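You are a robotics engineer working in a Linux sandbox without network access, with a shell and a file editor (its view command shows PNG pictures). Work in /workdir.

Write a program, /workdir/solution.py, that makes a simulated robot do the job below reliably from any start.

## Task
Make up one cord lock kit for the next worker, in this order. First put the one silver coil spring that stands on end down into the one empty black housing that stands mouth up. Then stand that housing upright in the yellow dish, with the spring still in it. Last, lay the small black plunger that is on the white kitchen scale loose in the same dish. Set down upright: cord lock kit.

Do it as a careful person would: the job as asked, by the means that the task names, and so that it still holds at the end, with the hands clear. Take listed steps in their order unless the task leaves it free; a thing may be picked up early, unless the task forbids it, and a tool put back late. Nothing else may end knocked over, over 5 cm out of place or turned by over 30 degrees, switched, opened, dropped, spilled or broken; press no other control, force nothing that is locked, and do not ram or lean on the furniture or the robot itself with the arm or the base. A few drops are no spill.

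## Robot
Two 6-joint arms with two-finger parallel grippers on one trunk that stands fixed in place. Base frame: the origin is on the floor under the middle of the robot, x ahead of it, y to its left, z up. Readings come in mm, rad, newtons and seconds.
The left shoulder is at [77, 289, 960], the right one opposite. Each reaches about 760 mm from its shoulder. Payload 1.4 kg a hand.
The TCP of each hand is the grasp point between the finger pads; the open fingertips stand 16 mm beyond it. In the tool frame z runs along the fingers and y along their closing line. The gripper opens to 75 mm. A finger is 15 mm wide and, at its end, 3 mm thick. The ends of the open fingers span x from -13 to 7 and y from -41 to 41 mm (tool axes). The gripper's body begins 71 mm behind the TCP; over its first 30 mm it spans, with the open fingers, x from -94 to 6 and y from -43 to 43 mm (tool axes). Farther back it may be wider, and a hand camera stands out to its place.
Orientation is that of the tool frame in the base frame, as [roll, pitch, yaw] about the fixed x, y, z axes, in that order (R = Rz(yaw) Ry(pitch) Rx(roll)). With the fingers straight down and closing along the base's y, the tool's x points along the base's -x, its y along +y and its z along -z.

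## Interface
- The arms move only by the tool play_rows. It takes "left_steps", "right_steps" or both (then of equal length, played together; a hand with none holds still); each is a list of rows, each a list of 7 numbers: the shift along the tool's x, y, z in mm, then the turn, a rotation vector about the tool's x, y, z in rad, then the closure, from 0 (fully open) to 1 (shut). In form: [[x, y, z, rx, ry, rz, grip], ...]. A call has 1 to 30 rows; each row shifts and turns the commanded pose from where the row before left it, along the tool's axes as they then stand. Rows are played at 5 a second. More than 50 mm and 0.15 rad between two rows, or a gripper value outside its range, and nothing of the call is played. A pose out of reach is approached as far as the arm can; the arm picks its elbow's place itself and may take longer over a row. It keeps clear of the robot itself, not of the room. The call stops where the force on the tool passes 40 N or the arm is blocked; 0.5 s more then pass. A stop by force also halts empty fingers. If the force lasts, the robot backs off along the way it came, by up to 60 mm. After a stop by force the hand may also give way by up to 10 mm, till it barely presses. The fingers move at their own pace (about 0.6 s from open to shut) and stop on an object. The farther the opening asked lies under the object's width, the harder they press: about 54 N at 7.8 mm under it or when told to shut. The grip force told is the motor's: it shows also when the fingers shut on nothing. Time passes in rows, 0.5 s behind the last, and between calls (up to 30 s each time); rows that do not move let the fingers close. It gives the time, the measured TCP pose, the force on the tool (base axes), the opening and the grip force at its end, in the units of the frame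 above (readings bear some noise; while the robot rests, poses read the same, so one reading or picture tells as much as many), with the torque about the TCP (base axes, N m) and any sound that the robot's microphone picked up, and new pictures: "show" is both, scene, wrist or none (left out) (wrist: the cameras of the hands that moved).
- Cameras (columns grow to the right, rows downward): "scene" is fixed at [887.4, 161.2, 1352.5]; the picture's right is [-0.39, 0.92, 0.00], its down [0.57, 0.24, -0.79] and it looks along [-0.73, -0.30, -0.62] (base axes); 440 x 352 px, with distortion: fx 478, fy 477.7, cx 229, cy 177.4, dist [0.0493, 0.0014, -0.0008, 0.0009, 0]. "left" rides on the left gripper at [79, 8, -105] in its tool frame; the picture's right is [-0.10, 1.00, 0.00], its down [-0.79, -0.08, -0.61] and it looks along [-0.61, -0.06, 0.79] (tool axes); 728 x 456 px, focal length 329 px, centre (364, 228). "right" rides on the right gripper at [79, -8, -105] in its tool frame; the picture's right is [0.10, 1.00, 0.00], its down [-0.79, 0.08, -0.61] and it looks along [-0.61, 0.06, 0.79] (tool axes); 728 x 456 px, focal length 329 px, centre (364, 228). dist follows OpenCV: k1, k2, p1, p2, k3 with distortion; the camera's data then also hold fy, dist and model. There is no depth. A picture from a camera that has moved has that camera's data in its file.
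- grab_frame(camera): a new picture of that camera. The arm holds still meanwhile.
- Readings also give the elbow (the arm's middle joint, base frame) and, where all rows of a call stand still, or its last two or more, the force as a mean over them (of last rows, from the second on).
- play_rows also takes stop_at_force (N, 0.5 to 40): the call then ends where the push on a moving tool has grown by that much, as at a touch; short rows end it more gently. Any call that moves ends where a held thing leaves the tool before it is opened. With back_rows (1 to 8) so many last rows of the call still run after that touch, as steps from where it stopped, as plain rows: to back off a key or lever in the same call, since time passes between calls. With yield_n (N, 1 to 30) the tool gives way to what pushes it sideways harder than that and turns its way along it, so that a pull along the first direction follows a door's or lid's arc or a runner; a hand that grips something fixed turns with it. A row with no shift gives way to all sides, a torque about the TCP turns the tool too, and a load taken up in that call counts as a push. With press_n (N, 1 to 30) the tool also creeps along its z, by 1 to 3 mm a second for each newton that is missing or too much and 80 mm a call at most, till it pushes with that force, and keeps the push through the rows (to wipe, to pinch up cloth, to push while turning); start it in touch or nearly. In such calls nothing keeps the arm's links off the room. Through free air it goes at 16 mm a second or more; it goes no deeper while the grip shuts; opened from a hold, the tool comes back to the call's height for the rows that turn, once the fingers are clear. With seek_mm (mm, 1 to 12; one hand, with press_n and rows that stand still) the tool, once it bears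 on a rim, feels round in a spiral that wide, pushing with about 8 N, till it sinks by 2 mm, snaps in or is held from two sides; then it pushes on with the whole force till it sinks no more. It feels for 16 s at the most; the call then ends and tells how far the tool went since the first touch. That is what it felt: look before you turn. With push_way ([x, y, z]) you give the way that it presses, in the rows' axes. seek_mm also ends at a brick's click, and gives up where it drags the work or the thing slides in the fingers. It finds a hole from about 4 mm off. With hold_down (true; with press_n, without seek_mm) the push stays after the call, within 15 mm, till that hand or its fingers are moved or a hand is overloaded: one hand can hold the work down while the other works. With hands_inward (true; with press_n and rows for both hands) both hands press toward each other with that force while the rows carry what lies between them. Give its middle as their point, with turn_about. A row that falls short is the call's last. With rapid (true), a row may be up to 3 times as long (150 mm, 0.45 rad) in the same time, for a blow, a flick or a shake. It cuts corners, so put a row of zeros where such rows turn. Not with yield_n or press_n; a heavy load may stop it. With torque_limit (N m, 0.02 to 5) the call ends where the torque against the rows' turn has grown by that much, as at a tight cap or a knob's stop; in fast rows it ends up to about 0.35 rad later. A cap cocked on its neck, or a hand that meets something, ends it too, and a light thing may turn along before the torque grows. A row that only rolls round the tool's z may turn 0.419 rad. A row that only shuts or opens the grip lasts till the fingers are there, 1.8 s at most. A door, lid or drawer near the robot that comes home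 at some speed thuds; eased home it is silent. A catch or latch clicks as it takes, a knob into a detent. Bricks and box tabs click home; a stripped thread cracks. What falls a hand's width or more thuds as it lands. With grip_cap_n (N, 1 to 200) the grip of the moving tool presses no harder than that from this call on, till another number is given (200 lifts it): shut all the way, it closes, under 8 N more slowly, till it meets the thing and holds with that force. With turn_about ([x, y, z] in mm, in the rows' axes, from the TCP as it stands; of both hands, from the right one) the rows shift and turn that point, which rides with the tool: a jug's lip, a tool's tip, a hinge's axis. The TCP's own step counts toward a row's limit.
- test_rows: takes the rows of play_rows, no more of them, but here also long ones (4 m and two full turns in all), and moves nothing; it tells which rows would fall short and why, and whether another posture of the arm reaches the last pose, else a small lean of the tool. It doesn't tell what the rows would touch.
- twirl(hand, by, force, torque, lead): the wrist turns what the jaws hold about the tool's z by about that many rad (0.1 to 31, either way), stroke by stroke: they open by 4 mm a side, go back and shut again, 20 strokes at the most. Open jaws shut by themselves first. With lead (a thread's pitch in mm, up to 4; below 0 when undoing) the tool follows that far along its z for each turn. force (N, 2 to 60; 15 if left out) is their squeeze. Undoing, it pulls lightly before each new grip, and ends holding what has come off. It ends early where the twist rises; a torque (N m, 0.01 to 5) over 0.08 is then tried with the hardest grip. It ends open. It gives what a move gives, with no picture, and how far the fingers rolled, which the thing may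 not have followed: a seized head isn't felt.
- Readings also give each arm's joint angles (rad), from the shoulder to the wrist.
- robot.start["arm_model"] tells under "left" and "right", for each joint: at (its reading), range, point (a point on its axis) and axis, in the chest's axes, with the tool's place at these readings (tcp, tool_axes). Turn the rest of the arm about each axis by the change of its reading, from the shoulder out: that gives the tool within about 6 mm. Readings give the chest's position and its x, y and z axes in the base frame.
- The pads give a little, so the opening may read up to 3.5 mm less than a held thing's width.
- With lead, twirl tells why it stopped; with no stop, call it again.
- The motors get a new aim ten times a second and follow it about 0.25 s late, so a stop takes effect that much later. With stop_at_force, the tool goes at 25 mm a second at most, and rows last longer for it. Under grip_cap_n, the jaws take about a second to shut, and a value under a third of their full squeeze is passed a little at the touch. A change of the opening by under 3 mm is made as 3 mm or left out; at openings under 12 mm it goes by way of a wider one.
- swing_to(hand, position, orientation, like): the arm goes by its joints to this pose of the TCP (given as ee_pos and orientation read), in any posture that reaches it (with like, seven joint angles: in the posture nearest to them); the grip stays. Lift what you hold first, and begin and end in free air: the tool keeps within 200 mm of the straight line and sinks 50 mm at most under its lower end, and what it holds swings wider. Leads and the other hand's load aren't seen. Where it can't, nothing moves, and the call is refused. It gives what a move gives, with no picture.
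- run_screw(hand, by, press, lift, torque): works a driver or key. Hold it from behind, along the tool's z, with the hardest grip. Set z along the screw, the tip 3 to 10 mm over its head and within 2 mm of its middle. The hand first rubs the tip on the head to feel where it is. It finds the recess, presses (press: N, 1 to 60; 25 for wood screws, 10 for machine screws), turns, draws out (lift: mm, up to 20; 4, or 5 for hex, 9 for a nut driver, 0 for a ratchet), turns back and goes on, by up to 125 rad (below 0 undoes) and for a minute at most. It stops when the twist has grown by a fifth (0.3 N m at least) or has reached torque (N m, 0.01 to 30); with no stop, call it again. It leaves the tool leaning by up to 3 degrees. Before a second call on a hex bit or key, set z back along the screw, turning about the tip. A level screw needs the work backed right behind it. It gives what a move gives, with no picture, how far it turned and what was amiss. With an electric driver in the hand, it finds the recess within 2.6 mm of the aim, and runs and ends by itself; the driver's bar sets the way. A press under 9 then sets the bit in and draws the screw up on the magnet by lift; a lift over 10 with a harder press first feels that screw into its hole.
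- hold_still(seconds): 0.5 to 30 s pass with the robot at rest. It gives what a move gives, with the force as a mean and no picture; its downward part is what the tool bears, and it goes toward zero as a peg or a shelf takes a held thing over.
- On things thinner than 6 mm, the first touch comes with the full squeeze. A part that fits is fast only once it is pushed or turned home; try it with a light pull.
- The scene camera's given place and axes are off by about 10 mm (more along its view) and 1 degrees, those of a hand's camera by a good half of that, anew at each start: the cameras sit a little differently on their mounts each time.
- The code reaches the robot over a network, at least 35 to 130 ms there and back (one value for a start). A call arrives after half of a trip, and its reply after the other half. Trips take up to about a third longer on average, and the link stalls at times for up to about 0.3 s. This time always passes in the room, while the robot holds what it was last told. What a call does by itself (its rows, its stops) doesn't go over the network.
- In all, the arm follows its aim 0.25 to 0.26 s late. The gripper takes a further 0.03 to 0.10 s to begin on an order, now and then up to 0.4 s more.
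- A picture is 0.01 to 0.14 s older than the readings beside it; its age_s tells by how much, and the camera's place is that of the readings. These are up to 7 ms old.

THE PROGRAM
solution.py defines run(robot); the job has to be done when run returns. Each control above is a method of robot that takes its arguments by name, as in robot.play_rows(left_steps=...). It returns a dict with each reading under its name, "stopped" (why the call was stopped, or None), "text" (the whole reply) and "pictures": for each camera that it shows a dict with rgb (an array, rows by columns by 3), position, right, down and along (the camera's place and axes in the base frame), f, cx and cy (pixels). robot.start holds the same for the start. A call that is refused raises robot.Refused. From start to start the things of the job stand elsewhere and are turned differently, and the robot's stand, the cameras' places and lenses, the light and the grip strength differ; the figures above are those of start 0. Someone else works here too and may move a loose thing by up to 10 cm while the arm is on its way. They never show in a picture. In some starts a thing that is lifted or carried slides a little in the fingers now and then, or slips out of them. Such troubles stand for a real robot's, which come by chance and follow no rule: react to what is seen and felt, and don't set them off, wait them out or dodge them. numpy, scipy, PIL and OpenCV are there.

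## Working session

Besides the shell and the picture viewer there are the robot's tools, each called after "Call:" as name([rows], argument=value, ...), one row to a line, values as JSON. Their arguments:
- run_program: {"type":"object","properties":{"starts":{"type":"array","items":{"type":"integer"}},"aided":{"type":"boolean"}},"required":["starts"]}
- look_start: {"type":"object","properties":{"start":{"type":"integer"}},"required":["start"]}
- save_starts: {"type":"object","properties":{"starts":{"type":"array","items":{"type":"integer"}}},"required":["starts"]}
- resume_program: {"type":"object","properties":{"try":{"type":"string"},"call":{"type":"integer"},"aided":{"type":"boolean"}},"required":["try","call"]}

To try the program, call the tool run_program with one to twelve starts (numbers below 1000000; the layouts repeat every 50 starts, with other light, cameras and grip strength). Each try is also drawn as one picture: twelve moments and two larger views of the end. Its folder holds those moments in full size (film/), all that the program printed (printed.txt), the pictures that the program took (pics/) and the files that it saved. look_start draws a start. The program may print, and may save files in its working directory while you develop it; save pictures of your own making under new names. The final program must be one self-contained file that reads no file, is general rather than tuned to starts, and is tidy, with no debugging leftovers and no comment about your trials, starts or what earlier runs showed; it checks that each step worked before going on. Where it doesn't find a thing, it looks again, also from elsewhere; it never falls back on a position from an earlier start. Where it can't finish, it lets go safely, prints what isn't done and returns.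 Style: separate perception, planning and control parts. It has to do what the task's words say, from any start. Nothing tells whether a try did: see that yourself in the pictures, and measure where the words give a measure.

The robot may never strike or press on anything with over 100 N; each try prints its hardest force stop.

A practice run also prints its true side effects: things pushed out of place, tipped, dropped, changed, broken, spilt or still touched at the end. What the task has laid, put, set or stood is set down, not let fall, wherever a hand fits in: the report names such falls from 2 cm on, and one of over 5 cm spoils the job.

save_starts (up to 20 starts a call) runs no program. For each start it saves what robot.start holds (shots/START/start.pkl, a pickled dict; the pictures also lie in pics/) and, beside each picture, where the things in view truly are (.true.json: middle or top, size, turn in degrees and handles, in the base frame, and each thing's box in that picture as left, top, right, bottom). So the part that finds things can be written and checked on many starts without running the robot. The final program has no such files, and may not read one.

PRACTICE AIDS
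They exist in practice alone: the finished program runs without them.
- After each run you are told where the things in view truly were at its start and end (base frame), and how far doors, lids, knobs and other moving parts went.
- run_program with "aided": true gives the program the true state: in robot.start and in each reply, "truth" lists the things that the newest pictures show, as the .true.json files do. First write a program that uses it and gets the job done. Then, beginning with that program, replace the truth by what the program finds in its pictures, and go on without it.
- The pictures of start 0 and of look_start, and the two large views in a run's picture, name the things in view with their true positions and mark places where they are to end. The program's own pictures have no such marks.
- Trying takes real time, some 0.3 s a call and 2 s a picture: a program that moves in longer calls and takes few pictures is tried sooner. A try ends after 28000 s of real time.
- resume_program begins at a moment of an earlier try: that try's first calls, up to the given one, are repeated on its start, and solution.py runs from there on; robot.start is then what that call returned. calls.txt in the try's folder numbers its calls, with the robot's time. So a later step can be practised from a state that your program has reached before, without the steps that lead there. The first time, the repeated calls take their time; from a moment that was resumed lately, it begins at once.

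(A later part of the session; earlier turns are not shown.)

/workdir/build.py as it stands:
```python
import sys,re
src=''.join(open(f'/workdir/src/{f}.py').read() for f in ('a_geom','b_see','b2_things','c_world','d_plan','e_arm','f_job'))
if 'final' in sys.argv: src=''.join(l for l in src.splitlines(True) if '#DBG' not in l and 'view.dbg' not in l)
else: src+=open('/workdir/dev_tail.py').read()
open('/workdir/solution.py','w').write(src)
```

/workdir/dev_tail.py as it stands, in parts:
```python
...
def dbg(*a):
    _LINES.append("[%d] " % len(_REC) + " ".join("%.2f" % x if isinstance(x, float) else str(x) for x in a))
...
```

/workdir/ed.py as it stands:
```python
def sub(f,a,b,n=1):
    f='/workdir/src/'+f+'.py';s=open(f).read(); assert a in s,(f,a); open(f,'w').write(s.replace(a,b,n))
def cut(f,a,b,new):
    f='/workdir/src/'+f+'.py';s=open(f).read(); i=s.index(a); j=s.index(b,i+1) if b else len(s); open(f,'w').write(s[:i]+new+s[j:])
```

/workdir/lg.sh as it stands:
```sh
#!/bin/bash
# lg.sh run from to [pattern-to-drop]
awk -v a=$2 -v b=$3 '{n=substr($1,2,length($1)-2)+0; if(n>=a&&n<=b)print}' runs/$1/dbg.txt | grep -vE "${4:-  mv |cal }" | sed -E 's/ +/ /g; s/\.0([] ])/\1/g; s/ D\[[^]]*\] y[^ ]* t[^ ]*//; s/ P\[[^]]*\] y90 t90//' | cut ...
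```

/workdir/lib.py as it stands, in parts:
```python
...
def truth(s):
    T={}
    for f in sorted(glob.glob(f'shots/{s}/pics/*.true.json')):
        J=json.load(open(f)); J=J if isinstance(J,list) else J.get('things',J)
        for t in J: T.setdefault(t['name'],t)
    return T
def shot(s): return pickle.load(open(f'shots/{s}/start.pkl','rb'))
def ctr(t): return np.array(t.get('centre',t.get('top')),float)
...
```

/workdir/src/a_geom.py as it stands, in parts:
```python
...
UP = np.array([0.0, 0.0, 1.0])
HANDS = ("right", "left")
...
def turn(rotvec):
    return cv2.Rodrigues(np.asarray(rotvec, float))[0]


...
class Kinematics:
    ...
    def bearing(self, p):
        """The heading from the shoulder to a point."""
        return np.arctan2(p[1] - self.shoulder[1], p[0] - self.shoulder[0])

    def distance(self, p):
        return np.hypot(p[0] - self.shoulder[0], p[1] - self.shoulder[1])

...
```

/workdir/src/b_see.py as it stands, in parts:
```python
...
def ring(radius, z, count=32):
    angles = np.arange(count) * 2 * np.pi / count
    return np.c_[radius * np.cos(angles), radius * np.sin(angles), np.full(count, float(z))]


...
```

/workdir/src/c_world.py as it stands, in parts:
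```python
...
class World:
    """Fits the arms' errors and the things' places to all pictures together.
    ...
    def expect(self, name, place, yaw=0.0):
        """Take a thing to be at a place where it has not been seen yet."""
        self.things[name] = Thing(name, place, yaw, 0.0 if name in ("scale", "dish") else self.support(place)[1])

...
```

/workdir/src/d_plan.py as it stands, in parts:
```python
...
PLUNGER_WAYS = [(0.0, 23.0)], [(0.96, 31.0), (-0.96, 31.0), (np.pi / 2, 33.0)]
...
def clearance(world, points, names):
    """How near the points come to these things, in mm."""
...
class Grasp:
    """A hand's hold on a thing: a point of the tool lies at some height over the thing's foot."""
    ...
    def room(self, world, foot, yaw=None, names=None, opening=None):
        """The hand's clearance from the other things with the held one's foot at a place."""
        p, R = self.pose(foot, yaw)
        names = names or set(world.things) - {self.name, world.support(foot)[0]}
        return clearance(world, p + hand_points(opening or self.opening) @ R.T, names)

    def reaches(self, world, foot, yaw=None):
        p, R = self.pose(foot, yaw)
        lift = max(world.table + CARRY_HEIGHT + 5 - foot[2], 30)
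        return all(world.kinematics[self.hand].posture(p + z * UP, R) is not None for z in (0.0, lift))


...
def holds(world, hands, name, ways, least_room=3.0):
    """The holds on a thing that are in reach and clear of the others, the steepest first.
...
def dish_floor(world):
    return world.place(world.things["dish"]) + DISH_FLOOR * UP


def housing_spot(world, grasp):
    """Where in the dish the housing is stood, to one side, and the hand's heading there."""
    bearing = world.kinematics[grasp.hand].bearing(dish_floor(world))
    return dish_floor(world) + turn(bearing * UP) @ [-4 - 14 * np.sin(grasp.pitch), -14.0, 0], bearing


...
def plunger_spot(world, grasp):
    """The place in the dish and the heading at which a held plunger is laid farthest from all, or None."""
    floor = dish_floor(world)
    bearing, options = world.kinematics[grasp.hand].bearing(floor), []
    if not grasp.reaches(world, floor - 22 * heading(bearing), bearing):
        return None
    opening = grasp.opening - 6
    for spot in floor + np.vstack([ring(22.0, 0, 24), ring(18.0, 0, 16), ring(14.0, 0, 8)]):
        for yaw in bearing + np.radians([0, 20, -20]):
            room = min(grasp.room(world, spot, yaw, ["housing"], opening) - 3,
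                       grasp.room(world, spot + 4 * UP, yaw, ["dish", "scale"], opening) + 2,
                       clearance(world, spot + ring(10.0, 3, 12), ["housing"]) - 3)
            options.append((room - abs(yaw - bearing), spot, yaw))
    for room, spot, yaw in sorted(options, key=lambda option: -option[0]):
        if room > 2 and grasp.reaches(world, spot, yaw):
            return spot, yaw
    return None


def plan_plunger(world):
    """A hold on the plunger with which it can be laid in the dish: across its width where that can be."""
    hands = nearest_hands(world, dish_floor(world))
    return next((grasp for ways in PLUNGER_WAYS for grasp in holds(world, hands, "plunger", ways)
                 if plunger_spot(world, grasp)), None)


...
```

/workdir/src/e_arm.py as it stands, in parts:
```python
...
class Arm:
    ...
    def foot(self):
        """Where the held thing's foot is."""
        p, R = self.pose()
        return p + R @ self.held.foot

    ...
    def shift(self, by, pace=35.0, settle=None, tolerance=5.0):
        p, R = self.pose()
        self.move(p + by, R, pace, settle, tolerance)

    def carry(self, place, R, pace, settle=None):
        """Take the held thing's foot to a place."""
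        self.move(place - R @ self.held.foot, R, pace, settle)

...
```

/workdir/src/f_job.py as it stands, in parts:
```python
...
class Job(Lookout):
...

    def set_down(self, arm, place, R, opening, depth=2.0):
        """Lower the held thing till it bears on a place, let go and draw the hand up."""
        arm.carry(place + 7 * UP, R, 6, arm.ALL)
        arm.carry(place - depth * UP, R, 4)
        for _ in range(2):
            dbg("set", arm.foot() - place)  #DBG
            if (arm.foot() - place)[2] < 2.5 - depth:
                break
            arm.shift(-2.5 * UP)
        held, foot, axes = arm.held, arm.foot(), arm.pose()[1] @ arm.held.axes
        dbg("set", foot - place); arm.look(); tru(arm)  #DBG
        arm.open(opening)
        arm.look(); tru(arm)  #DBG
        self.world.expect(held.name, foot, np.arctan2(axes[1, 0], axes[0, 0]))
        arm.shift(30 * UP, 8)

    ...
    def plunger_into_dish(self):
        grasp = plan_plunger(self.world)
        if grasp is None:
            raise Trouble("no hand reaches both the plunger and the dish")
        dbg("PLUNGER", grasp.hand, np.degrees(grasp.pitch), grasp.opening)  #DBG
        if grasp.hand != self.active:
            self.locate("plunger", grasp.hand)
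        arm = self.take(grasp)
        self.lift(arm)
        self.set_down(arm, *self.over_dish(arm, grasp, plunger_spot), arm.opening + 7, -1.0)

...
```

Call:
run_program(starts=[0,18,4], aided=true)

```text
start 0: the program ran to its end; ended at 311 s after 175 calls; force stops 0; side effects: none; picture: runs/014_start0/film.png
truly, at the start (base frame, mm): coil spring middle [368.0, -2.0, 758.0], turned -159.0 degrees; housing pocket top [412.0, -138.0, 752.0], turned 159.0 degrees; cord lock housing with spring middle [412.0, -138.0, 762.0], turned 159.0 degrees; yellow dish top [511.0, -135.0, 757.0], turned -19.0 degrees; cord lock plunger middle [416.0, 92.0, 771.0], turned 90.0 degrees; kitchen scale middle [450.0, 122.0, 759.0], turned 90.0 degrees; kitchen scale tare button middle [536.0, 177.0, 769.0], slid to -0.0 (shut 0.0, open 2.0); yellow parts dish middle [511.0, -135.0, 769.0], turned -19.0 degrees; green drinking bottle middle [650.0, 272.0, 849.0], turned 90.0 degrees; hand brush middle [750.0, -168.0, 789.0], turned 180.0 degrees
truly, at the end (base frame, mm): coil spring middle [514.0, -150.0, 768.0], turned 175.0 degrees; housing pocket top [516.0, -150.0, 759.0], turned -160.0 degrees; cord lock housing with spring middle [516.0, -150.0, 769.0], turned -160.0 degrees; yellow dish top [511.0, -135.0, 757.0], turned -19.0 degrees; cord lock plunger middle [500.0, -120.0, 760.0], turned 110.0 degrees; kitchen scale middle [450.0, 122.0, 759.0], turned 90.0 degrees; kitchen scale tare button middle [536.0, 177.0, 769.0], slid to -0.0 (shut 0.0, open 2.0); yellow parts dish middle [511.0, -135.0, 769.0], turned -19.0 degrees; green drinking bottle middle [650.0, 272.0, 849.0], turned 90.0 degrees
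truly, parts that move: kitchen scale tare button slides from 0 (shut) to 2 (open) mm: -0 at the start, -0 to -0 on the way, -0 at the end

start 18: the program ran to its end; ended at 310 s after 173 calls; force stops 0; side effects: none; picture: runs/014_start18/film.png
truly, at the start (base frame, mm): coil spring middle [368.0, -137.0, 758.0], turned 21.0 degrees; housing pocket top [385.0, -39.0, 752.0], turned -98.0 degrees; cord lock housing with spring middle [385.0, -39.0, 762.0], turned -98.0 degrees; yellow dish top [576.0, -37.0, 757.0], turned 8.0 degrees; cord lock plunger middle [366.0, 127.0, 771.0], turned 90.0 degrees; kitchen scale middle [400.0, 157.0, 759.0], turned 90.0 degrees; kitchen scale tare button middle [486.0, 212.0, 769.0], slid to -0.0 (shut 0.0, open 2.0); bottle cap middle [600.0, 307.0, 940.0], turned 90.0 degrees; yellow parts dish middle [576.0, -37.0, 769.0], turned 8.0 degrees; green drinking bottle middle [600.0, 307.0, 849.0], turned 90.0 degrees; hand brush middle [700.0, -133.0, 789.0], turned 180.0 degrees
truly, at the end (base frame, mm): coil spring middle [570.0, -58.0, 768.0], turned 26.0 degrees; housing pocket top [569.0, -58.0, 759.0], turned -154.0 degrees; cord lock housing with spring middle [569.0, -58.0, 769.0], turned -154.0 degrees; yellow dish top [576.0, -37.0, 757.0], turned 8.0 degrees; cord lock plunger middle [549.0, -36.0, 760.0], turned 116.0 degrees; bottle cap middle [600.0, 307.0, 940.0], turned 90.0 degrees; kitchen scale middle [400.0, 157.0, 759.0], turned 90.0 degrees; kitchen scale tare button middle [486.0, 212.0, 769.0], slid to -0.0 (shut 0.0, open 2.0); green drinking bottle middle [600.0, 307.0, 849.0], turned 90.0 degrees; cord lock housing middle [615.0, 477.0, 756.0], turned 79.0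 degrees; cord lock plunger middle [606.0, 505.0, 753.0], turned 119.0 degrees; cord lock plunger middle [608.0, 526.0, 755.0], turned 146.0 degrees; cord lock plunger middle [624.0, 501.0, 759.0], turned -11.0 degrees; cord lock plunger middle [630.0, 459.0, 753.0], turned 169.0 degrees; cord lock plunger middle [624.0, 501.0, 753.0], turned -74.0 degrees; cord lock housing middle [640.0, 440.0, 756.0], turned 119.0 degrees
truly, parts that move: kitchen scale tare button slides from 0 (shut) to 2 (open) mm: -0 at the start, -0 to -0 on the way, -0 at the end

start 4: the program ran to its end; ended at 356 s after 197 calls; force stops 0; side effects: none; picture: runs/014_start4/film.png
truly, at the start (base frame, mm): coil spring middle [298.0, -83.0, 758.0], turned 163.0 degrees; housing pocket top [370.0, -25.0, 752.0], turned -58.0 degrees; cord lock housing with spring middle [370.0, -25.0, 762.0], turned -58.0 degrees; yellow dish top [606.0, 93.0, 757.0], turned -145.0 degrees; cord lock plunger middle [366.0, 175.0, 771.0], turned 90.0 degrees; kitchen scale middle [400.0, 205.0, 759.0], turned 90.0 degrees; kitchen scale tare button middle [486.0, 260.0, 769.0], slid to -0.0 (shut 0.0, open 2.0); bottle cap middle [600.0, 355.0, 940.0], turned 90.0 degrees; green drinking bottle middle [600.0, 355.0, 849.0], turned 90.0 degrees; yellow parts dish middle [606.0, 93.0, 769.0], turned -145.0 degrees; hand brush middle [700.0, -85.0, 789.0], turned 180.0 degrees
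truly, at the end (base frame, mm): housing pocket top [588.0, 86.0, 759.0], turned 158.0 degrees; cord lock housing with spring middle [588.0, 86.0, 769.0], turned 158.0 degrees; yellow dish top [606.0, 93.0, 757.0], turned -145.0 degrees; cord lock plunger middle [596.0, 118.0, 760.0], turned 68.0 degrees; kitchen scale middle [400.0, 205.0, 759.0], turned 90.0 degrees; bottle cap middle [600.0, 355.0, 940.0], turned 90.0 degrees; kitchen scale tare button middle [486.0, 260.0, 769.0], slid to -0.0 (shut 0.0, open 2.0); green drinking bottle middle [600.0, 355.0, 849.0], turned 90.0 degrees; cord lock housing middle [640.0, 490.0, 756.0], turned 119.0 degrees; cord lock plunger middle [639.0, 539.0, 759.0], turned -151.0 degrees; cord lock plunger middle [643.0, 521.0, 753.0], turned 29.0 degrees
truly, parts that move: kitchen scale tare button slides from 0 (shut) to 2 (open) mm: -0 at the start, -0 to -0 on the way, -0 at the end
```

```bash
cd /workdir && ./lg.sh 014_start4 55 200 "  mv |cal |slide|mouth" | cut -c1-130 | head -90
```

```text
[56] see housing [-1.2 1.6 0] 41 0.98 glint 0.26
[58] see housing [ 0.1 -0.1 0] 40 1.34 glint 0.34
[58] SPRING right [0 0.3]
[61] see spring [-0.7 0.1 0] 0 0.17
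[64] see spring [-0.2 -0.4 -0] 0 0.16
[66] see spring [-0.1 -0.3 0] 0 0.15
[68] see spring [0.3 0.1 0] 0 0.18
[68] take spring miss [-0.1 -0.7 -0.3]
[69] gripped spring 5.20 12.10 [ 0.6 -0 26.8]
[71] truth S[298 -82 805] y165 t0 H[373 -24 762] y-140 t0 P[639 539 759] y-151 t90
[73] see housing [-0.4 -0.6 0] 39 1.86 glint 0.31
[75] aim [ 0.3 0.6 12]
[75] truth S[373 -25 795] y165 t0 H[373 -24 762] y-140 t0 P[639 539 759] y-151 t90
[77] aim [-1 0.8 5.2]
[77] truth S[372 -25 788] y165 t0 H[373 -24 762] y-140 t0 P[639 539 759] y-151 t90
[79] aim [-0.8 0 4.1]
[79] truth S[372 -25 787] y164 t0 H[373 -24 762] y-140 t0 P[639 539 759] y-151 t90
[81] aim [ 0.9 -0.1 -1.2]
[81] truth S[373 -24 782] y165 t0 H[373 -24 762] y-140 t0 P[639 539 759] y-151 t90
[83] aim [ 1.9 0.2 -8.3]
[83] truth S[374 -23 775] y165 t1 H[373 -24 762] y-140 t0 P[639 539 759] y-151 t90
[85] aim [ 0 0.3 -9.3]
[85] truth S[373 -24 774] y165 t1 H[372 -24 762] y-140 t0 P[639 539 759] y-151 t90
[87] truth S[372 -24 761] y165 t0 H[372 -24 762] y-140 t0 P[639 539 759] y-151 t90
[90] see housing [-0.5 -0.2 0] 40 0.88 glint 2.11
[92] see housing [0.2 0.8 0] 37 0.39 glint 2.05
[117] see dish [-10.7 -7.8 6.9] 0 0
[119] see dish [-4.6 -0 6.9] 0 0
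[119] HOUSING left [24 87.4]
[121] see housing [ 3.2 -2.2 0] 40 0.54 glint 4.00
[123] see housing [2.8 1.2 0] 43 0.64 glint 3.85
[126] see housing [-0.8 0 0] 40 1.64 glint 1.34
[129] see housing [ 0.9 0.7 -0] 41 1.74 glint 0.51
[131] see housing [ 0.8 0.8 -0] 42 1.61 glint 0.51
[133] see housing [-0.1 -0 -0] 41 1.45 glint 0.48
[133] take housing miss [-1.2 -1.1 0.5]
[135] see housing [ 0.5 0.1 -0] 41 1.64 glint 0.50
[135] take housing miss [-1 0.8 0]
[136] gripped housing 11.30 21.50 [ 7.5 0 23.2]
[138] truth S[373 -24 806] y164 t0 H[372 -24 807] y-140 t0
[139] truth S[588 84 814] y102 t1 H[588 84 815] y158 t1
[140] see dish [ 0.9 1.8 -3.8] 0 0
[143] set [-0.1 -0.5 -0.6]
[143] set [-0.1 -0.5 -0.6]
[144] truth S[588 85 772] y102 t1 H[588 86 773] y158 t1
[146] truth S[588 85 768] y102 t0 H[588 86 769] y158 t0
[150] see housing [0.5 3 0] 157 0.88 glint 4.14
[152] see housing [-2 -2 0] 157 0.95 glint 2.82
[154] see housing [1 2.2 0] 163 0.82 glint 3.70
[156] see plunger [-32.9 -29 -0] -179 0.43
[158] see plunger [-1.3 -1 -0] -179 0.38
[160] see plunger [-0 -1.5 -0] -179 0.40
[160] PLUNGER left 21.00 23.00
[162] see plunger [ 0.4 2.6 -0] -179 0.35
[165] see plunger [-0.2 -0.5 -0] -180 0.31
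[167] see plunger [-0.1 -0.3 -0] -179 0.28
[169] see plunger [-0 -0 -0] 2 0.27
[169] take plunger miss [ 1.4 -0.3 0.5]
[171] see plunger [-0.2 -0.2 -0] 2 0.26
[171] take plunger miss [ 0.4 -0.2 -0.9]
[172] gripped plunger 9.30 23.60 [ 3.5 -0 18.5]
[174] truth S[588 85 768] y102 t0 H[588 86 769] y158 t0 P[630 509 753] y169 t90
[175] truth S[588 85 768] y102 t0 H[588 86 769] y158 t0 P[596 115 804] y68 t89
[176] see dish [ 1.1 2 -1.9] 0 0
[179] set [-0.3 0.3 2]
[179] set [-0.3 0.3 2]
[180] truth S[588 85 768] y102 t0 H[588 86 769] y158 t0 P[596 118 766] y68 t89
[182] truth S[588 85 768] y102 t0 H[588 86 769] y158 t0 P[596 118 760] y68 t90
[186] see housing [ 0.8 -2.2 0] 157 0.90 glint 3.19
[188] see housing [-1 1 0] 157 0.97 glint 2.49
[190] see plunger [-2 3.9 -0] 159 0.54
[192] see plunger [-0.8 -2.5 -0] 160 0.52
[194] see plunger NOT FOUND 1.38
[196] see plunger [ 0.2 0.4 -0] 160 0.52
```

View /workdir/runs/014_start4/film.png

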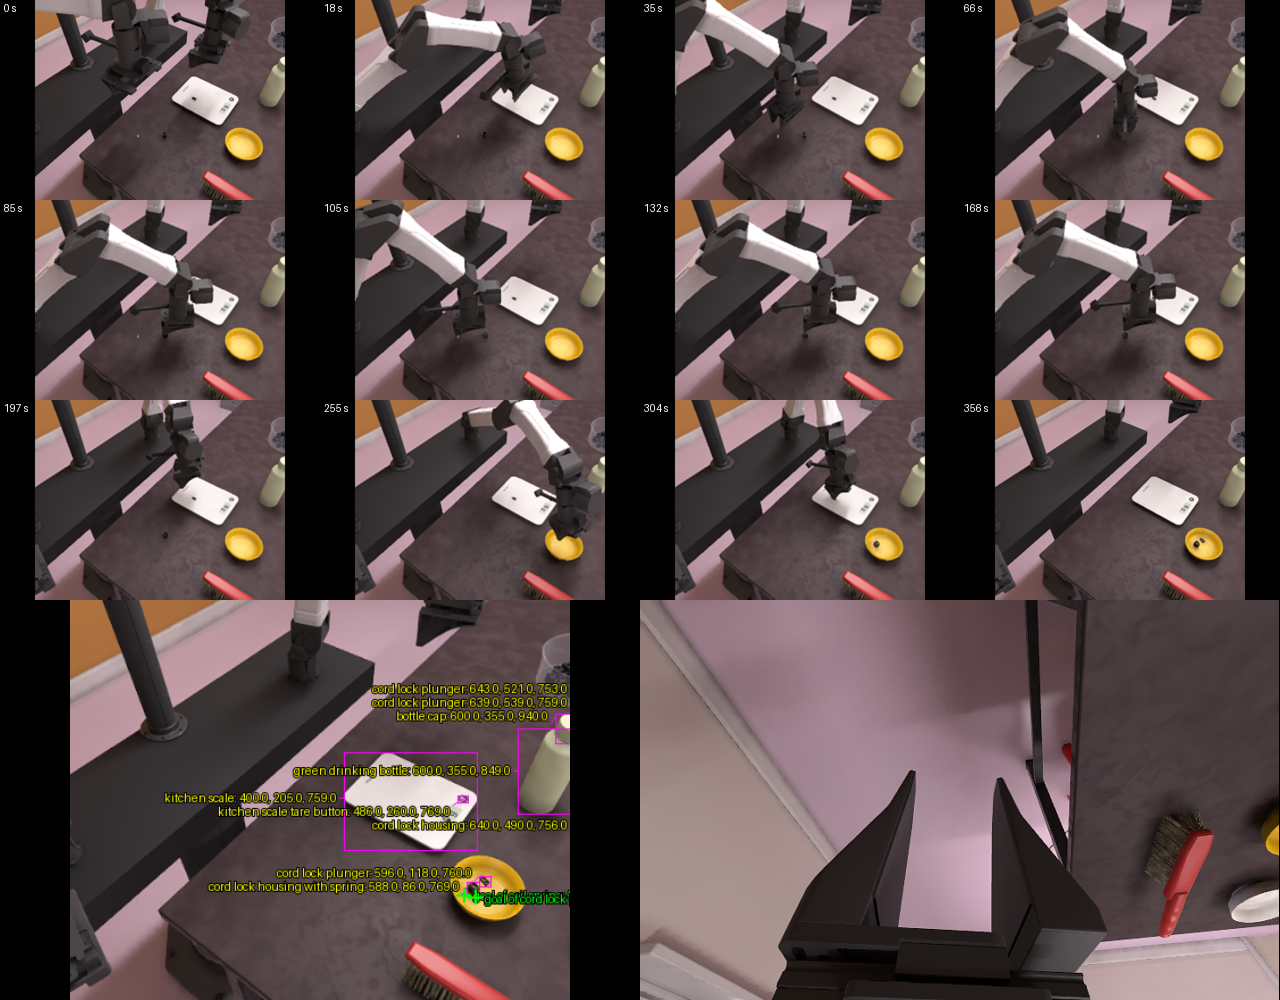

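```bash
cd /workdir && cat t9.py; python t9.py 2>&1 | tail -40 | cut -c1-150
```

```text
from lib import *
D=lambda a:int(round(np.degrees(a)))
for s in range(35):
    S=shot(s);T=truth(s);W=World(S);t0=time.time()
    sc=T['kitchen scale'];syaw=np.radians(sc['yaw']-90)
    W.expect('scale',ctr(sc),syaw);W.expect('dish',ctr(T['yellow dish']));W.expect('spring',ctr(T['coil spring']))
    h=T['cord lock housing with spring'];W.expect('housing',ctr(h),np.radians(h['yaw']))
    pl=T['cord lock plunger'];W.expect('plunger',ctr(pl),np.radians(pl['yaw']-90))
    P=lambda n:W.place(W.things[n])
    out='%2d'%s
    try:
        hand=nearest_hands(W,P('spring'),P('housing'))[0]
        if abs(off_line(W,hand))>0.18:
            g,y=plan_turn(W,hand);out+=' T %s p%2d by%4d'%(g.hand[0],D(g.pitch),D(y-g.yaw));W.things['housing'].pose[2]=y
        else: out+=' '*15
        g=plan_spring(W,hand)
        out+=' S %s p%2d room %3.0f'%(hand[0],D(g.pitch),g.room(W,P('spring')));del W.things['spring']
        if not any(serves_dish(W,h) for h in HANDS):
            h,p,R,by=plan_pull(W);W.things['dish'].pose[:2]+=by[:2];out+=' PULL %s %s %d'%(h[0],by[:2].round(),D(np.arccos(-R[2,2])))
        hands=nearest_hands(W,P('dish'))
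        g=plan_housing(W,hands)
        if g is None:
            g,y=plan_turn(W,hands[0]);out+=' T %s p%2d by%4d'%(g.hand[0],D(g.pitch),D(y-g.yaw));W.things['housing'].pose[2]=y
            g=plan_housing(W,hands)
        d,yaw=housing_spot(W,g)
        out+=' | H %s p%2d off %4d room %3.0f %3.0f'%(g.hand[0],D(g.pitch),D(g.yaw-W.kinematics[g.hand].bearing(P('housing'))),g.room(W,P('housing')),g.room(W,d,yaw,['scale','dish']))
        W.expect('housing',d,yaw)
        g=plan_plunger(W);sp,y=plunger_spot(W,g)
        out+=' | P %s p%2d o%d off %4d sep %.0f'%(g.hand[0],D(g.pitch),g.opening,D(g.yaw-W.kinematics[g.hand].bearing(P('plunger'))),np.linalg.norm(sp-d))
    except (TypeError,AttributeError) as e: out+=' FAIL'
    print(out,'%.1fs'%(time.time()-t0))
 0 T r p 0 by  46 S r p 0 room  19 | H r p 3 off    0 room   7   6 | P r p15 o23 off  -48 sep 34 0.4s
 1 T r p 0 by -30 S r p 0 room  64 | H r p12 off    0 room  48   5 | P r p24 o23 off  -41 sep 34 0.8s
 2 T l p 0 by -66 S l p 0 room 100 | H l p30 off    0 room  45   4 | P l p30 o23 off   10 sep 31 2.0s
 3 T r p 0 by -23 S r p 0 room  44 | H r p36 off    0 room  66   4 | P r p33 o23 off  -40 sep 26 2.0s
 4 T r p 0 by -80 S r p 0 room  52 | H l p24 off   88 room 100   4 | P l p21 o23 off   22 sep 29 1.5s
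 5 T r p 3 by -83 S r p 3 room  69 | H l p24 off   87 room 100   4 | P l p21 o23 off   11 sep 30 1.6s
 6 T r p 0 by  54 S r p 0 room  71 | H r p39 off    0 room 100   4 | P r p36 o23 off  -52 sep 29 1.6s
 7 T r p 0 by -14 S r p 0 room  47 | H l p42 off   88 room 100   3 | P l p42 o23 off   20 sep 34 2.1s
 8 T r p 0 by -46 S r p 0 room  63 | H r p36 off    0 room  97   4 | P r p36 o23 off  -41 sep 30 1.1s
 9 T r p 0 by  61 S r p 0 room  35 PULL r [-35. -14.] 33 | H r p45 off    0 room 100   2 FAIL 2.9s
10 T r p 6 by -62 S r p 6 room  97 | H r p 6 off    0 room   8   6 | P l p21 o23 off   21 sep 36 0.9s
11 T l p15 by  59 S l p12 room 100 | H l p30 off    0 room  18   4 | P l p27 o23 off   17 sep 27 2.5s
12 T r p 0 by  70 S r p 0 room  31 | H r p12 off    0 room  46   5 | P r p 9 o23 off  -47 sep 29 2.0s
13                S r p 0 room   8 | H r p 0 off   -4 room  45   6 | P r p 0 o23 off  -51 sep 30 0.2s
14 T r p 0 by -29 S r p 0 room  78 PULL r [-35. -15.] 33 | H r p45 off    0 room 100   2 FAIL 3.2s
15 T l p 0 by -59 S l p 0 room  32 | H l p18 off    0 room  53   5 | P r p21 o23 off   59 sep 34 0.9s
16 T r p39 by -61 S r p24 room 100 PULL r [-35. -15.] 30 | H r p39 off    0 room  34   4 | P r p45 o31 off   14 sep 34 4.9s
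17 T r p 0 by -70 S r p 0 room   6 PULL l [-36.  13.] 33 | H l p42 off   77 room 100   3 | P l p42 o23 off   18 sep 27 1.9s
18 T r p 0 by -43 S r p 0 room  62 | H r p24 off    0 room  91   4 | P r p21 o23 off  -54 sep 29 1.6s
19 T r p 0 by  49 S r p 0 room 100 | H r p36 off    0 room  15   4 | P r p33 o23 off  -41 sep 31 1.3s
20 T r p 0 by  55 S r p 0 room  41 | H r p27 off    0 room  70   4 | P r p27 o23 off  -49 sep 29 2.1s
21 T r p 0 by  67 S r p 0 room  29 | H r p30 off    0 room 100   4 | P r p30 o23 off  -48 sep 28 1.7s
22 T r p 0 by  58 S r p 0 room  67 | H r p39 off    0 room  95   4 | P r p39 o23 off  -37 sep 31 1.3s
23 T r p 3 by -15 S r p 3 room  70 | H l p12 off   85 room  34   5 | P l p 9 o23 off   21 sep 30 1.9s
24 T r p 0 by -33 S r p 0 room  47 | H r p30 off    0 room 100   4 | P r p30 o23 off  -49 sep 32 2.0s
25 T r p 0 by  31 S r p 0 room   6 | H r p 9 off    0 room  43   5 | P r p 6 o23 off  -51 sep 28 2.2s
26 T r p 0 by -15 S r p 0 room  56 | H r p12 off    0 room 100   5 | P r p 9 o23 off  -51 sep 30 1.6s
27 T r p 6 by -44 S r p 6 room  84 | H r p36 off    0 room  51   4 | P r p42 o31 off   20 sep 35 3.1s
28 T l p 0 by  83 S l p 0 room  86 | H l p15 off    0 room   9   5 | P l p12 o23 off   21 sep 28 1.8s
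29 T r p 0 by  84 S r p 0 room 100 | H r p30 off    0 room 100   4 | P r p27 o23 off  -49 sep 28 1.6s
30 T l p 0 by  67 S l p 0 room  72 | H l p24 off    0 room  33   4 | P l p21 o23 off   17 sep 30 1.5s
31 T r p 0 by -76 S r p 0 room  31 | H r p42 off    0 room 100   3 | P l p39 o23 off   32 sep 32 1.6s
32 T r p 0 by -25 S r p 0 room  62 | H r p 0 off    0 room  15   6 | P r p18 o23 off  -43 sep 32 0.4s
33 T r p 0 by -32 S r p 0 room  43 | H r p 0 off    0 room  84   6 | P r p15 o23 off  -54 sep 33 0.3s
34 T r p 0 by -48 S r p 0 room  48 | H r p30 off    0 room 100   4 | P r p27 o23 off  -47 sep 31 1.2s
```

```bash
cd /workdir && cat > t30.py <<'E'
from lib import *
D=lambda a:int(round(np.degrees(a)))
for s in (9,14):
    S=shot(s);T=truth(s);W=World(S)
    sc=T['kitchen scale'];W.expect('scale',ctr(sc),np.radians(sc['yaw']-90));W.expect('dish',ctr(T['yellow dish'])+[-35,-14,0])
    pl=T['cord lock plunger'];W.expect('plunger',ctr(pl),np.radians(pl['yaw']-90))
    g=Grasp('right','housing',0,np.radians(45),25);W.expect('housing',*housing_spot(W,g))
    floor=dish_floor(W);print(s,[round(W.kinematics[h].distance(p)) for h in HANDS for p in (floor,ctr(pl))])
    for ways in PLUNGER_WAYS:
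      for grasp in holds(W,HANDS,'plunger',ways):
        if grasp.pitch<.68: continue
        b=W.kinematics[grasp.hand].bearing(floor);op=grasp.opening-6;O=[]
        for spot in floor+np.vstack([ring(26.,0,24),ring(22.0, 0, 24), ring(18.0, 0, 16)]):
          for yaw in b+np.radians([0,20,-20]):
            r=(grasp.room(W,spot,yaw,['housing'],op)-3,grasp.room(W,spot+4*UP,yaw,['dish','scale'],op)+2,clearance(W,spot+ring(10.,3,12),['housing'])-3)
            O.append((min(r),r,spot,yaw))
        O.sort(key=lambda o:-o[0]);o=next((o for o in O[:80] if grasp.reaches(W,o[2],o[3])),None)
        print(grasp.hand,D(grasp.pitch),D(grasp.yaw),grasp.opening,o and (np.array(o[1]),((o[2]-floor)@turn(b*UP))[:2],D(o[3]-b)))
E
python t30.py
```

```text
9 [678, 635, 720, 510]
left 39 0 23.0 None
left 42 0 23.0 None
left 45 0 23.0 None
right 39 55 31.0 None
left 39 55 31.0 None
left 39 -55 31.0 None
left 39 -90 33.0 None
right 42 55 31.0 (array([ 2.98,  0.33, 10.65]), array([-20.84,  15.54]), 0)
left 42 55 31.0 None
left 42 -55 31.0 None
left 42 -90 33.0 None
right 45 55 31.0 (array([1.8 , 2.06, 8.26]), array([-17.64,  13.15]), -20)
left 45 55 31.0 None
left 45 -55 31.0 None
left 45 -90 33.0 None
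14 [675, 654, 709, 532]
left 39 0 23.0 None
left 42 0 23.0 None
left 45 0 23.0 None
left 39 55 31.0 None
left 39 -55 31.0 None
left 39 -90 33.0 None
right 42 55 31.0 (array([0.94, 1.88, 8.54]), array([-17.4 ,  13.46]), 0)
left 42 55 31.0 None
left 42 -55 31.0 None
left 42 -90 33.0 None
right 45 55 31.0 (array([2.11, 2.06, 8.54]), array([-17.4 ,  13.46]), -20)
left 45 55 31.0 None
left 45 -55 31.0 None
left 45 -90 33.0 None
```

```bash
cd /workdir && python - <<'E'
from ed import *
cut('d_plan','    opening = grasp.opening - 6\n','def plan_plunger','''    opening = grasp.opening - 6
    for lift in (1.0, 8.0):
        for spot in floor + np.vstack([ring(radius, lift, count) for radius, count in ((22, 24), (18, 16), (14, 8))]):
            for yaw in bearing + np.radians([0, 20, -20]):
                room = min(grasp.room(world, spot, yaw, ["housing"], opening) - 3,
                           grasp.room(world, spot + 3 * UP, yaw, ["dish", "scale"], opening) + 2,
                           clearance(world, spot + ring(10.0, 3, 12), ["housing"]) - 3)
                options.append((room - abs(yaw - bearing), spot, yaw))
        for room, spot, yaw in sorted(options, key=lambda option: -option[0]):
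            if room > 2 and grasp.reaches(world, spot, yaw):
                return spot, yaw
    return None


''')
cut('f_job','    def set_down','        held, foot, axes =','''    def set_down(self, arm, place, R, opening, feel=True):
        """Lower the held thing to a place and on till it bears, let go and draw the hand up."""
        arm.carry(place + 8 * UP, R, 6, arm.ALL)
        arm.carry(place, R, 4)
        for depth in (3, 6, 9) if feel else ():
            dbg("set", arm.foot() - place)  #DBG
            if (arm.foot() - place)[2] > 6.5 - depth:
                break
            arm.shift(-3 * UP)
''')
sub('f_job','arm.opening + 7, -1.0)','arm.opening + 7, False)')
E
python t9.py 2>&1 | grep -E "^( 9|14|16|17| 3|27)" | cut -c1-150; python build.py
```

```text
 3 T r p 0 by -23 S r p 0 room  44 | H r p36 off    0 room  66   4 | P r p33 o23 off  -40 sep 26 1.9s
 9 T r p 0 by  61 S r p 0 room  35 PULL r [-35. -14.] 33 | H r p45 off    0 room 100   2 | P r p45 o31 off   14 sep 36 4.7s
14 T r p 0 by -29 S r p 0 room  78 PULL r [-35. -15.] 33 | H r p45 off    0 room 100   2 | P r p45 o31 off   15 sep 36 4.8s
16 T r p39 by -61 S r p24 room 100 PULL r [-35. -15.] 30 | H r p39 off    0 room  34   4 | P r p39 o31 off   14 sep 32 6.1s
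17 T r p 0 by -70 S r p 0 room   6 PULL l [-36.  13.] 33 | H l p42 off   77 room 100   3 | P l p42 o23 off   18 sep 27 4.0s
27 T r p 6 by -44 S r p 6 room  84 | H r p36 off    0 room  51   4 | P r p42 o31 off   20 sep 35 2.8s
```

Call:
run_program(starts=[9,16,17,2,11,15,13,25], aided=true)

```text
start 9: the program ran to its end; ended at 306 s after 168 calls; force stops 0; side effects: none; picture: runs/015_start9/film.png
truly, at the start (base frame, mm): coil spring middle [385.0, -95.0, 758.0], turned -89.0 degrees; housing pocket top [455.0, -111.0, 752.0], turned 145.0 degrees; cord lock housing with spring middle [455.0, -111.0, 762.0], turned 145.0 degrees; yellow dish top [725.0, -35.0, 757.0], turned 9.0 degrees; cord lock plunger middle [537.0, 120.0, 771.0], turned 90.0 degrees; kitchen scale middle [571.0, 150.0, 759.0], turned 90.0 degrees
truly, at the end (base frame, mm): coil spring middle [455.0, -109.0, 761.0], turned -104.0 degrees; housing pocket top [456.0, -109.0, 752.0], turned -155.0 degrees; cord lock housing with spring middle [456.0, -109.0, 762.0], turned -155.0 degrees; yellow dish top [697.0, -50.0, 757.0], turned 8.0 degrees; cord lock plunger middle [537.0, 120.0, 771.0], turned 90.0 degrees; kitchen scale middle [571.0, 150.0, 759.0], turned 90.0 degrees
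truly, parts that move: kitchen scale tare button slides from 0 (shut) to 2 (open) mm: -0 at the start, -0 to -0 on the way, -0 at the end
148 the dish is out of reach
157 the dish is out of reach
166 the dish is out of reach
Not done

start 16: the program ran to its end; ended at 193 s after 108 calls; force stops 0; side effects: none; picture: runs/015_start16/film.png
truly, at the start (base frame, mm): coil spring middle [426.0, -119.0, 758.0], turned -59.0 degrees; housing pocket top [559.0, -20.0, 752.0], turned 90.0 degrees; cord lock housing with spring middle [559.0, -20.0, 762.0], turned 90.0 degrees; yellow dish top [702.0, -33.0, 757.0], turned -79.0 degrees; cord lock plunger middle [545.0, 120.0, 771.0], turned 90.0 degrees; kitchen scale middle [579.0, 150.0, 759.0], turned 90.0 degrees; yellow parts dish middle [702.0, -33.0, 769.0], turned -79.0 degrees
truly, at the end (base frame, mm): coil spring middle [426.0, -119.0, 758.0], turned -59.0 degrees; housing pocket top [559.0, -20.0, 752.0], turned 90.0 degrees; cord lock housing with spring middle [559.0, -20.0, 762.0], turned 90.0 degrees; yellow dish top [702.0, -33.0, 757.0], turned -79.0 degrees; cord lock plunger middle [545.0, 120.0, 771.0], turned 90.0 degrees; cord lock housing middle [615.0, 527.0, 756.0], turned 79.0 degrees; cord lock plunger middle [606.0, 555.0, 753.0], turned 119.0 degrees; cord lock plunger middle [630.0, 509.0, 753.0], turned 169.0 degrees; cord lock housing middle [640.0, 490.0, 756.0], turned 119.0 degrees; kitchen scale middle [579.0, 150.0, 759.0], turned 90.0 degrees; cord lock plunger middle [624.0, 551.0, 759.0], turned -11.0 degrees; cord lock plunger middle [608.0, 576.0, 755.0], turned 146.0 degrees; cord lock plunger middle [624.0, 551.0, 753.0], turned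 -74.0 degrees
truly, parts that move: kitchen scale tare button slides from 0 (shut) to 2 (open) mm: -0 at the start, -0 to -0 on the way, -0 at the end
31 the housing is no longer where it was
51 the housing is no longer where it was
69 the housing is no longer where it was
87 the housing is no longer where it was
105 the housing is no longer where it was
Not done

start 17: the program ran to its end; ended at 367 s after 200 calls; force stops 0; side effects: none; picture: runs/015_start17/film.png
truly, at the start (base frame, mm): coil spring middle [429.0, -93.0, 758.0], turned -10.0 degrees; housing pocket top [431.0, -64.0, 752.0], turned 102.0 degrees; cord lock housing with spring middle [431.0, -64.0, 762.0], turned 102.0 degrees; yellow dish top [727.0, 67.0, 757.0], turned 101.0 degrees; cord lock plunger middle [458.0, 170.0, 771.0], turned 90.0 degrees; kitchen scale middle [492.0, 200.0, 759.0], turned 90.0 degrees; kitchen scale tare button middle [578.0, 255.0, 769.0], slid to -0.0 (shut 0.0, open 2.0)
truly, at the end (base frame, mm): housing pocket top [431.0, -60.0, 752.0], turned -45.0 degrees; cord lock housing with spring middle [431.0, -60.0, 762.0], turned -45.0 degrees; yellow dish top [729.0, 64.0, 757.0], turned 96.0 degrees; cord lock plunger middle [458.0, 170.0, 771.0], turned 90.0 degrees; kitchen scale middle [492.0, 200.0, 759.0], turned 90.0 degrees; kitchen scale tare button middle [578.0, 255.0, 769.0], slid to -0.0 (shut 0.0, open 2.0)
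truly, parts that move: kitchen scale tare button slides from 0 (shut) to 2 (open) mm: -0 at the start, -0 to -0 on the way, -0 at the end; cord lock button slides from 0 (shut) to 4 (open) mm: -0 at the start, -0 to -0 on the way, -0 at the end
177 the dish is out of reach
186 the dish is out of reach
197 the dish is out of reach
Not done

start 2: the program ran to its end; ended at 404 s after 225 calls; force stops 0; side effects: none; picture: runs/015_start2/film.png
truly, at the start (base frame, mm): coil spring middle [371.0, -29.0, 758.0], turned 141.0 degrees; housing pocket top [456.0, 94.0, 752.0], turned -141.0 degrees; cord lock housing with spring middle [456.0, 94.0, 762.0], turned -141.0 degrees; yellow dish top [660.0, 175.0, 757.0], turned 138.0 degrees; cord lock plunger middle [416.0, 237.0, 771.0], turned 90.0 degrees; kitchen scale middle [450.0, 267.0, 759.0], turned 90.0 degrees; kitchen scale tare button middle [536.0, 322.0, 769.0], slid to -0.0 (shut 0.0, open 2.0); bottle cap middle [650.0, 417.0, 940.0], turned 90.0 degrees; yellow parts dish middle [660.0, 175.0, 769.0], turned 138.0 degrees; green drinking bottle middle [650.0, 417.0, 849.0], turned 90.0 degrees
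truly, at the end (base frame, mm): housing pocket top [646.0, 164.0, 759.0], turned 168.0 degrees; cord lock housing with spring middle [646.0, 164.0, 769.0], turned 168.0 degrees; yellow dish top [660.0, 175.0, 757.0], turned 138.0 degrees; cord lock plunger middle [653.0, 194.0, 760.0], turned 78.0 degrees; kitchen scale middle [450.0, 267.0, 759.0], turned 90.0 degrees; bottle cap middle [650.0, 417.0, 940.0], turned 90.0 degrees; green drinking bottle middle [650.0, 417.0, 849.0], turned 90.0 degrees
truly, parts that move: kitchen scale tare button slides from 0 (shut) to 2 (open) mm: -0 at the start, -0 to -0 on the way, -0 at the end
223 the spring was not found

start 11: the program ran to its end; ended at 348 s after 186 calls; force stops 0; side effects: none; picture: runs/015_start11/film.png
truly, at the start (base frame, mm): coil spring middle [344.0, -36.0, 758.0], turned 19.0 degrees; housing pocket top [510.0, 30.0, 752.0], turned 90.0 degrees; cord lock housing with spring middle [510.0, 30.0, 762.0], turned 90.0 degrees; yellow dish top [607.0, 25.0, 757.0], turned -158.0 degrees; cord lock plunger middle [496.0, 170.0, 771.0], turned 90.0 degrees; kitchen scale middle [530.0, 200.0, 759.0], turned 90.0 degrees; kitchen scale tare button middle [616.0, 255.0, 769.0], slid to -0.0 (shut 0.0, open 2.0); yellow parts dish middle [607.0, 25.0, 769.0], turned -158.0 degrees; green drinking bottle middle [730.0, 350.0, 849.0], turned 90.0 degrees
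truly, at the end (base frame, mm): coil spring middle [589.0, 20.0, 765.0], turned 47.0 degrees; housing pocket top [603.0, 15.0, 759.0], turned 154.0 degrees; cord lock housing with spring middle [603.0, 15.0, 769.0], turned 154.0 degrees; yellow dish top [608.0, 25.0, 757.0], turned -158.0 degrees; cord lock plunger middle [496.0, 170.0, 771.0], turned 90.0 degrees; kitchen scale middle [530.0, 200.0, 759.0], turned 90.0 degrees; kitchen scale tare button middle [616.0, 255.0, 769.0], slid to -0.0 (shut 0.0, open 2.0); cord lock housing middle [615.0, 577.0, 756.0], turned 79.0 degrees; bottle cap middle [730.0, 350.0, 940.0], turned 90.0 degrees; cord lock plunger middle [630.0, 559.0, 753.0], turned 169.0 degrees; cord lock plunger middle [606.0, 606.0, 753.0], turned 119.0 degrees
truly, parts that move: kitchen scale tare button slides from 0 (shut) to 2 (open) mm: -0 at the start, -0 to -0 on the way, -0 at the end
184 the spring was not found

start 15: the program ran to its end; ended at 171 s after 105 calls; force stops 0; side effects: none; picture: runs/015_start15/film.png
truly, at the start (base frame, mm): coil spring middle [355.0, 83.0, 758.0], turned -72.0 degrees; housing pocket top [415.0, 101.0, 752.0], turned -150.0 degrees; cord lock housing with spring middle [415.0, 101.0, 762.0], turned -150.0 degrees; yellow dish top [358.0, -168.0, 757.0], turned 96.0 degrees; cord lock plunger middle [520.0, -24.0, 771.0], turned 0.0 degrees; yellow parts dish middle [358.0, -168.0, 769.0], turned 96.0 degrees; hand brush middle [260.0, -358.0, 789.0], turned 90.0 degrees; kitchen scale middle [550.0, -58.0, 759.0], turned 0.0 degrees; kitchen scale tare button middle [605.0, -144.0, 769.0], slid to -0.0 (shut 0.0, open 2.0); white parts dish middle [520.0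, -330.0, 769.0], turned 0.0 degrees; green drinking bottle middle [700.0, -258.0, 849.0], turned 0.0 degrees
truly, at the end (base frame, mm): coil spring middle [355.0, 83.0, 758.0], turned -72.0 degrees; housing pocket top [415.0, 101.0, 752.0], turned -150.0 degrees; cord lock housing with spring middle [415.0, 101.0, 762.0], turned -150.0 degrees; yellow dish top [358.0, -168.0, 757.0], turned 96.0 degrees; cord lock plunger middle [520.0, -24.0, 771.0], turned 0.0 degrees; hand brush middle [260.0, -358.0, 789.0], turned 90.0 degrees; yellow parts dish middle [358.0, -168.0, 769.0], turned 96.0 degrees; white parts dish middle [520.0, -330.0, 769.0], turned 0.0 degrees
truly, parts that move: kitchen scale tare button slides from 0 (shut) to 2 (open) mm: -0 at the start, -0 to -0 on the way, -0 at the end
38 the housing is no longer where it was
54 the housing is no longer where it was
70 the housing is no longer where it was
86 the housing is no longer where it was
102 the housing is no longer where it was
Not done

start 13: the program ran to its end; ended at 257 s after 146 calls; force stops 0; side effects: none; picture: runs/015_start13/film.png
truly, at the start (base frame, mm): coil spring middle [339.0, -188.0, 758.0], turned -153.0 degrees; housing pocket top [292.0, -156.0, 752.0], turned -152.0 degrees; cord lock housing with spring middle [292.0, -156.0, 762.0], turned -152.0 degrees; yellow dish top [437.0, -185.0, 757.0], turned 13.0 degrees; cord lock plunger middle [357.0, 70.0, 771.0], turned 90.0 degrees; kitchen scale middle [391.0, 100.0, 759.0], turned 90.0 degrees; yellow parts dish middle [437.0, -185.0, 769.0], turned 13.0 degrees; kitchen scale tare button middle [477.0, 155.0, 769.0], slid to -0.0 (shut 0.0, open 2.0); bottle cap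 middle [591.0, 250.0, 940.0], turned 90.0 degrees; green drinking bottle middle [591.0, 250.0, 849.0], turned 90.0 degrees; hand brush middle [691.0, -190.0, 789.0], turned 180.0 degrees
truly, at the end (base frame, mm): coil spring middle [434.0, -201.0, 768.0], turned -160.0 degrees; housing pocket top [434.0, -201.0, 759.0], turned -162.0 degrees; cord lock housing with spring middle [434.0, -201.0, 769.0], turned -162.0 degrees; yellow dish top [437.0, -185.0, 757.0], turned 13.0 degrees; cord lock plunger middle [448.0, -175.0, 760.0], turned 129.0 degrees; yellow parts dish middle [437.0, -185.0, 769.0], turned 13.0 degrees; bottle cap middle [591.0, 250.0, 940.0], turned 90.0 degrees; green drinking bottle middle [591.0, 250.0, 849.0], turned 90.0 degrees; kitchen scale tare button middle [477.0, 155.0, 769.0], slid to -0.0 (shut 0.0, open 2.0); kitchen scale middle [391.0, 100.0, 759.0], turned 90.0 degrees; cord lock plunger middle [580.0, 459.0, 753.0], turned 169.0 degrees; cord lock housing middle [590.0, 440.0, 756.0], turned 119.0 degrees; cord lock plunger middle [593.0, 471.0, 753.0], turned 29.0 degrees; cord lock housing middle [615.0, 430.0, 756.0], turned 46.0 degrees; cord lock housing middle [611.0, 459.0, 756.0], turned -17.0 degrees; cord lock housing middle [638.0, 414.0, 756.0], turned -10.0 degrees
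truly, parts that move: kitchen scale tare button slides from 0 (shut) to 2 (open) mm: -0 at the start, -0 to -0 on the way, -0 at the end

start 25: the program ran to its end; ended at 377 s after 206 calls; force stops 0; side effects: none; picture: runs/015_start25/film.png
truly, at the start (base frame, mm): coil spring middle [348.0, -3.0, 758.0], turned -17.0 degrees; housing pocket top [404.0, -121.0, 752.0], turned -4.0 degrees; cord lock housing with spring middle [404.0, -121.0, 762.0], turned -4.0 degrees; yellow dish top [520.0, -62.0, 757.0], turned -10.0 degrees; cord lock plunger middle [366.0, 76.0, 771.0], turned 90.0 degrees; kitchen scale middle [400.0, 106.0, 759.0], turned 90.0 degrees; kitchen scale tare button middle [486.0, 161.0, 769.0], slid to -0.0 (shut 0.0, open 2.0); yellow parts dish middle [520.0, -62.0, 769.0], turned -10.0 degrees; bottle cap middle [600.0, 256.0, 940.0], turned 90.0 degrees; green drinking bottle middle [600.0, 256.0, 849.0], turned 90.0 degrees; hand brush middle [700.0, -184.0, 789.0], turned 180.0 degrees
truly, at the end (base frame, mm): housing pocket top [521.0, -78.0, 759.0], turned 28.0 degrees; cord lock housing with spring middle [521.0, -78.0, 769.0], turned 28.0 degrees; yellow dish top [520.0, -62.0, 757.0], turned -10.0 degrees; cord lock plunger middle [496.0, -66.0, 760.0], turned 138.0 degrees; bottle cap middle [600.0, 256.0, 940.0], turned 90.0 degrees; kitchen scale tare button middle [486.0, 161.0, 769.0], slid to -0.0 (shut 0.0, open 2.0); green drinking bottle middle [600.0, 256.0, 849.0], turned 90.0 degrees; kitchen scale middle [400.0, 106.0, 759.0], turned 90.0 degrees; cord lock housing middle [615.0, 577.0, 756.0], turned 79.0 degrees
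truly, parts that move: kitchen scale tare button slides from 0 (shut) to 2 (open) mm: -0 at the start, -0 to -0 on the way, -0 at the end
204 the spring was not found
```

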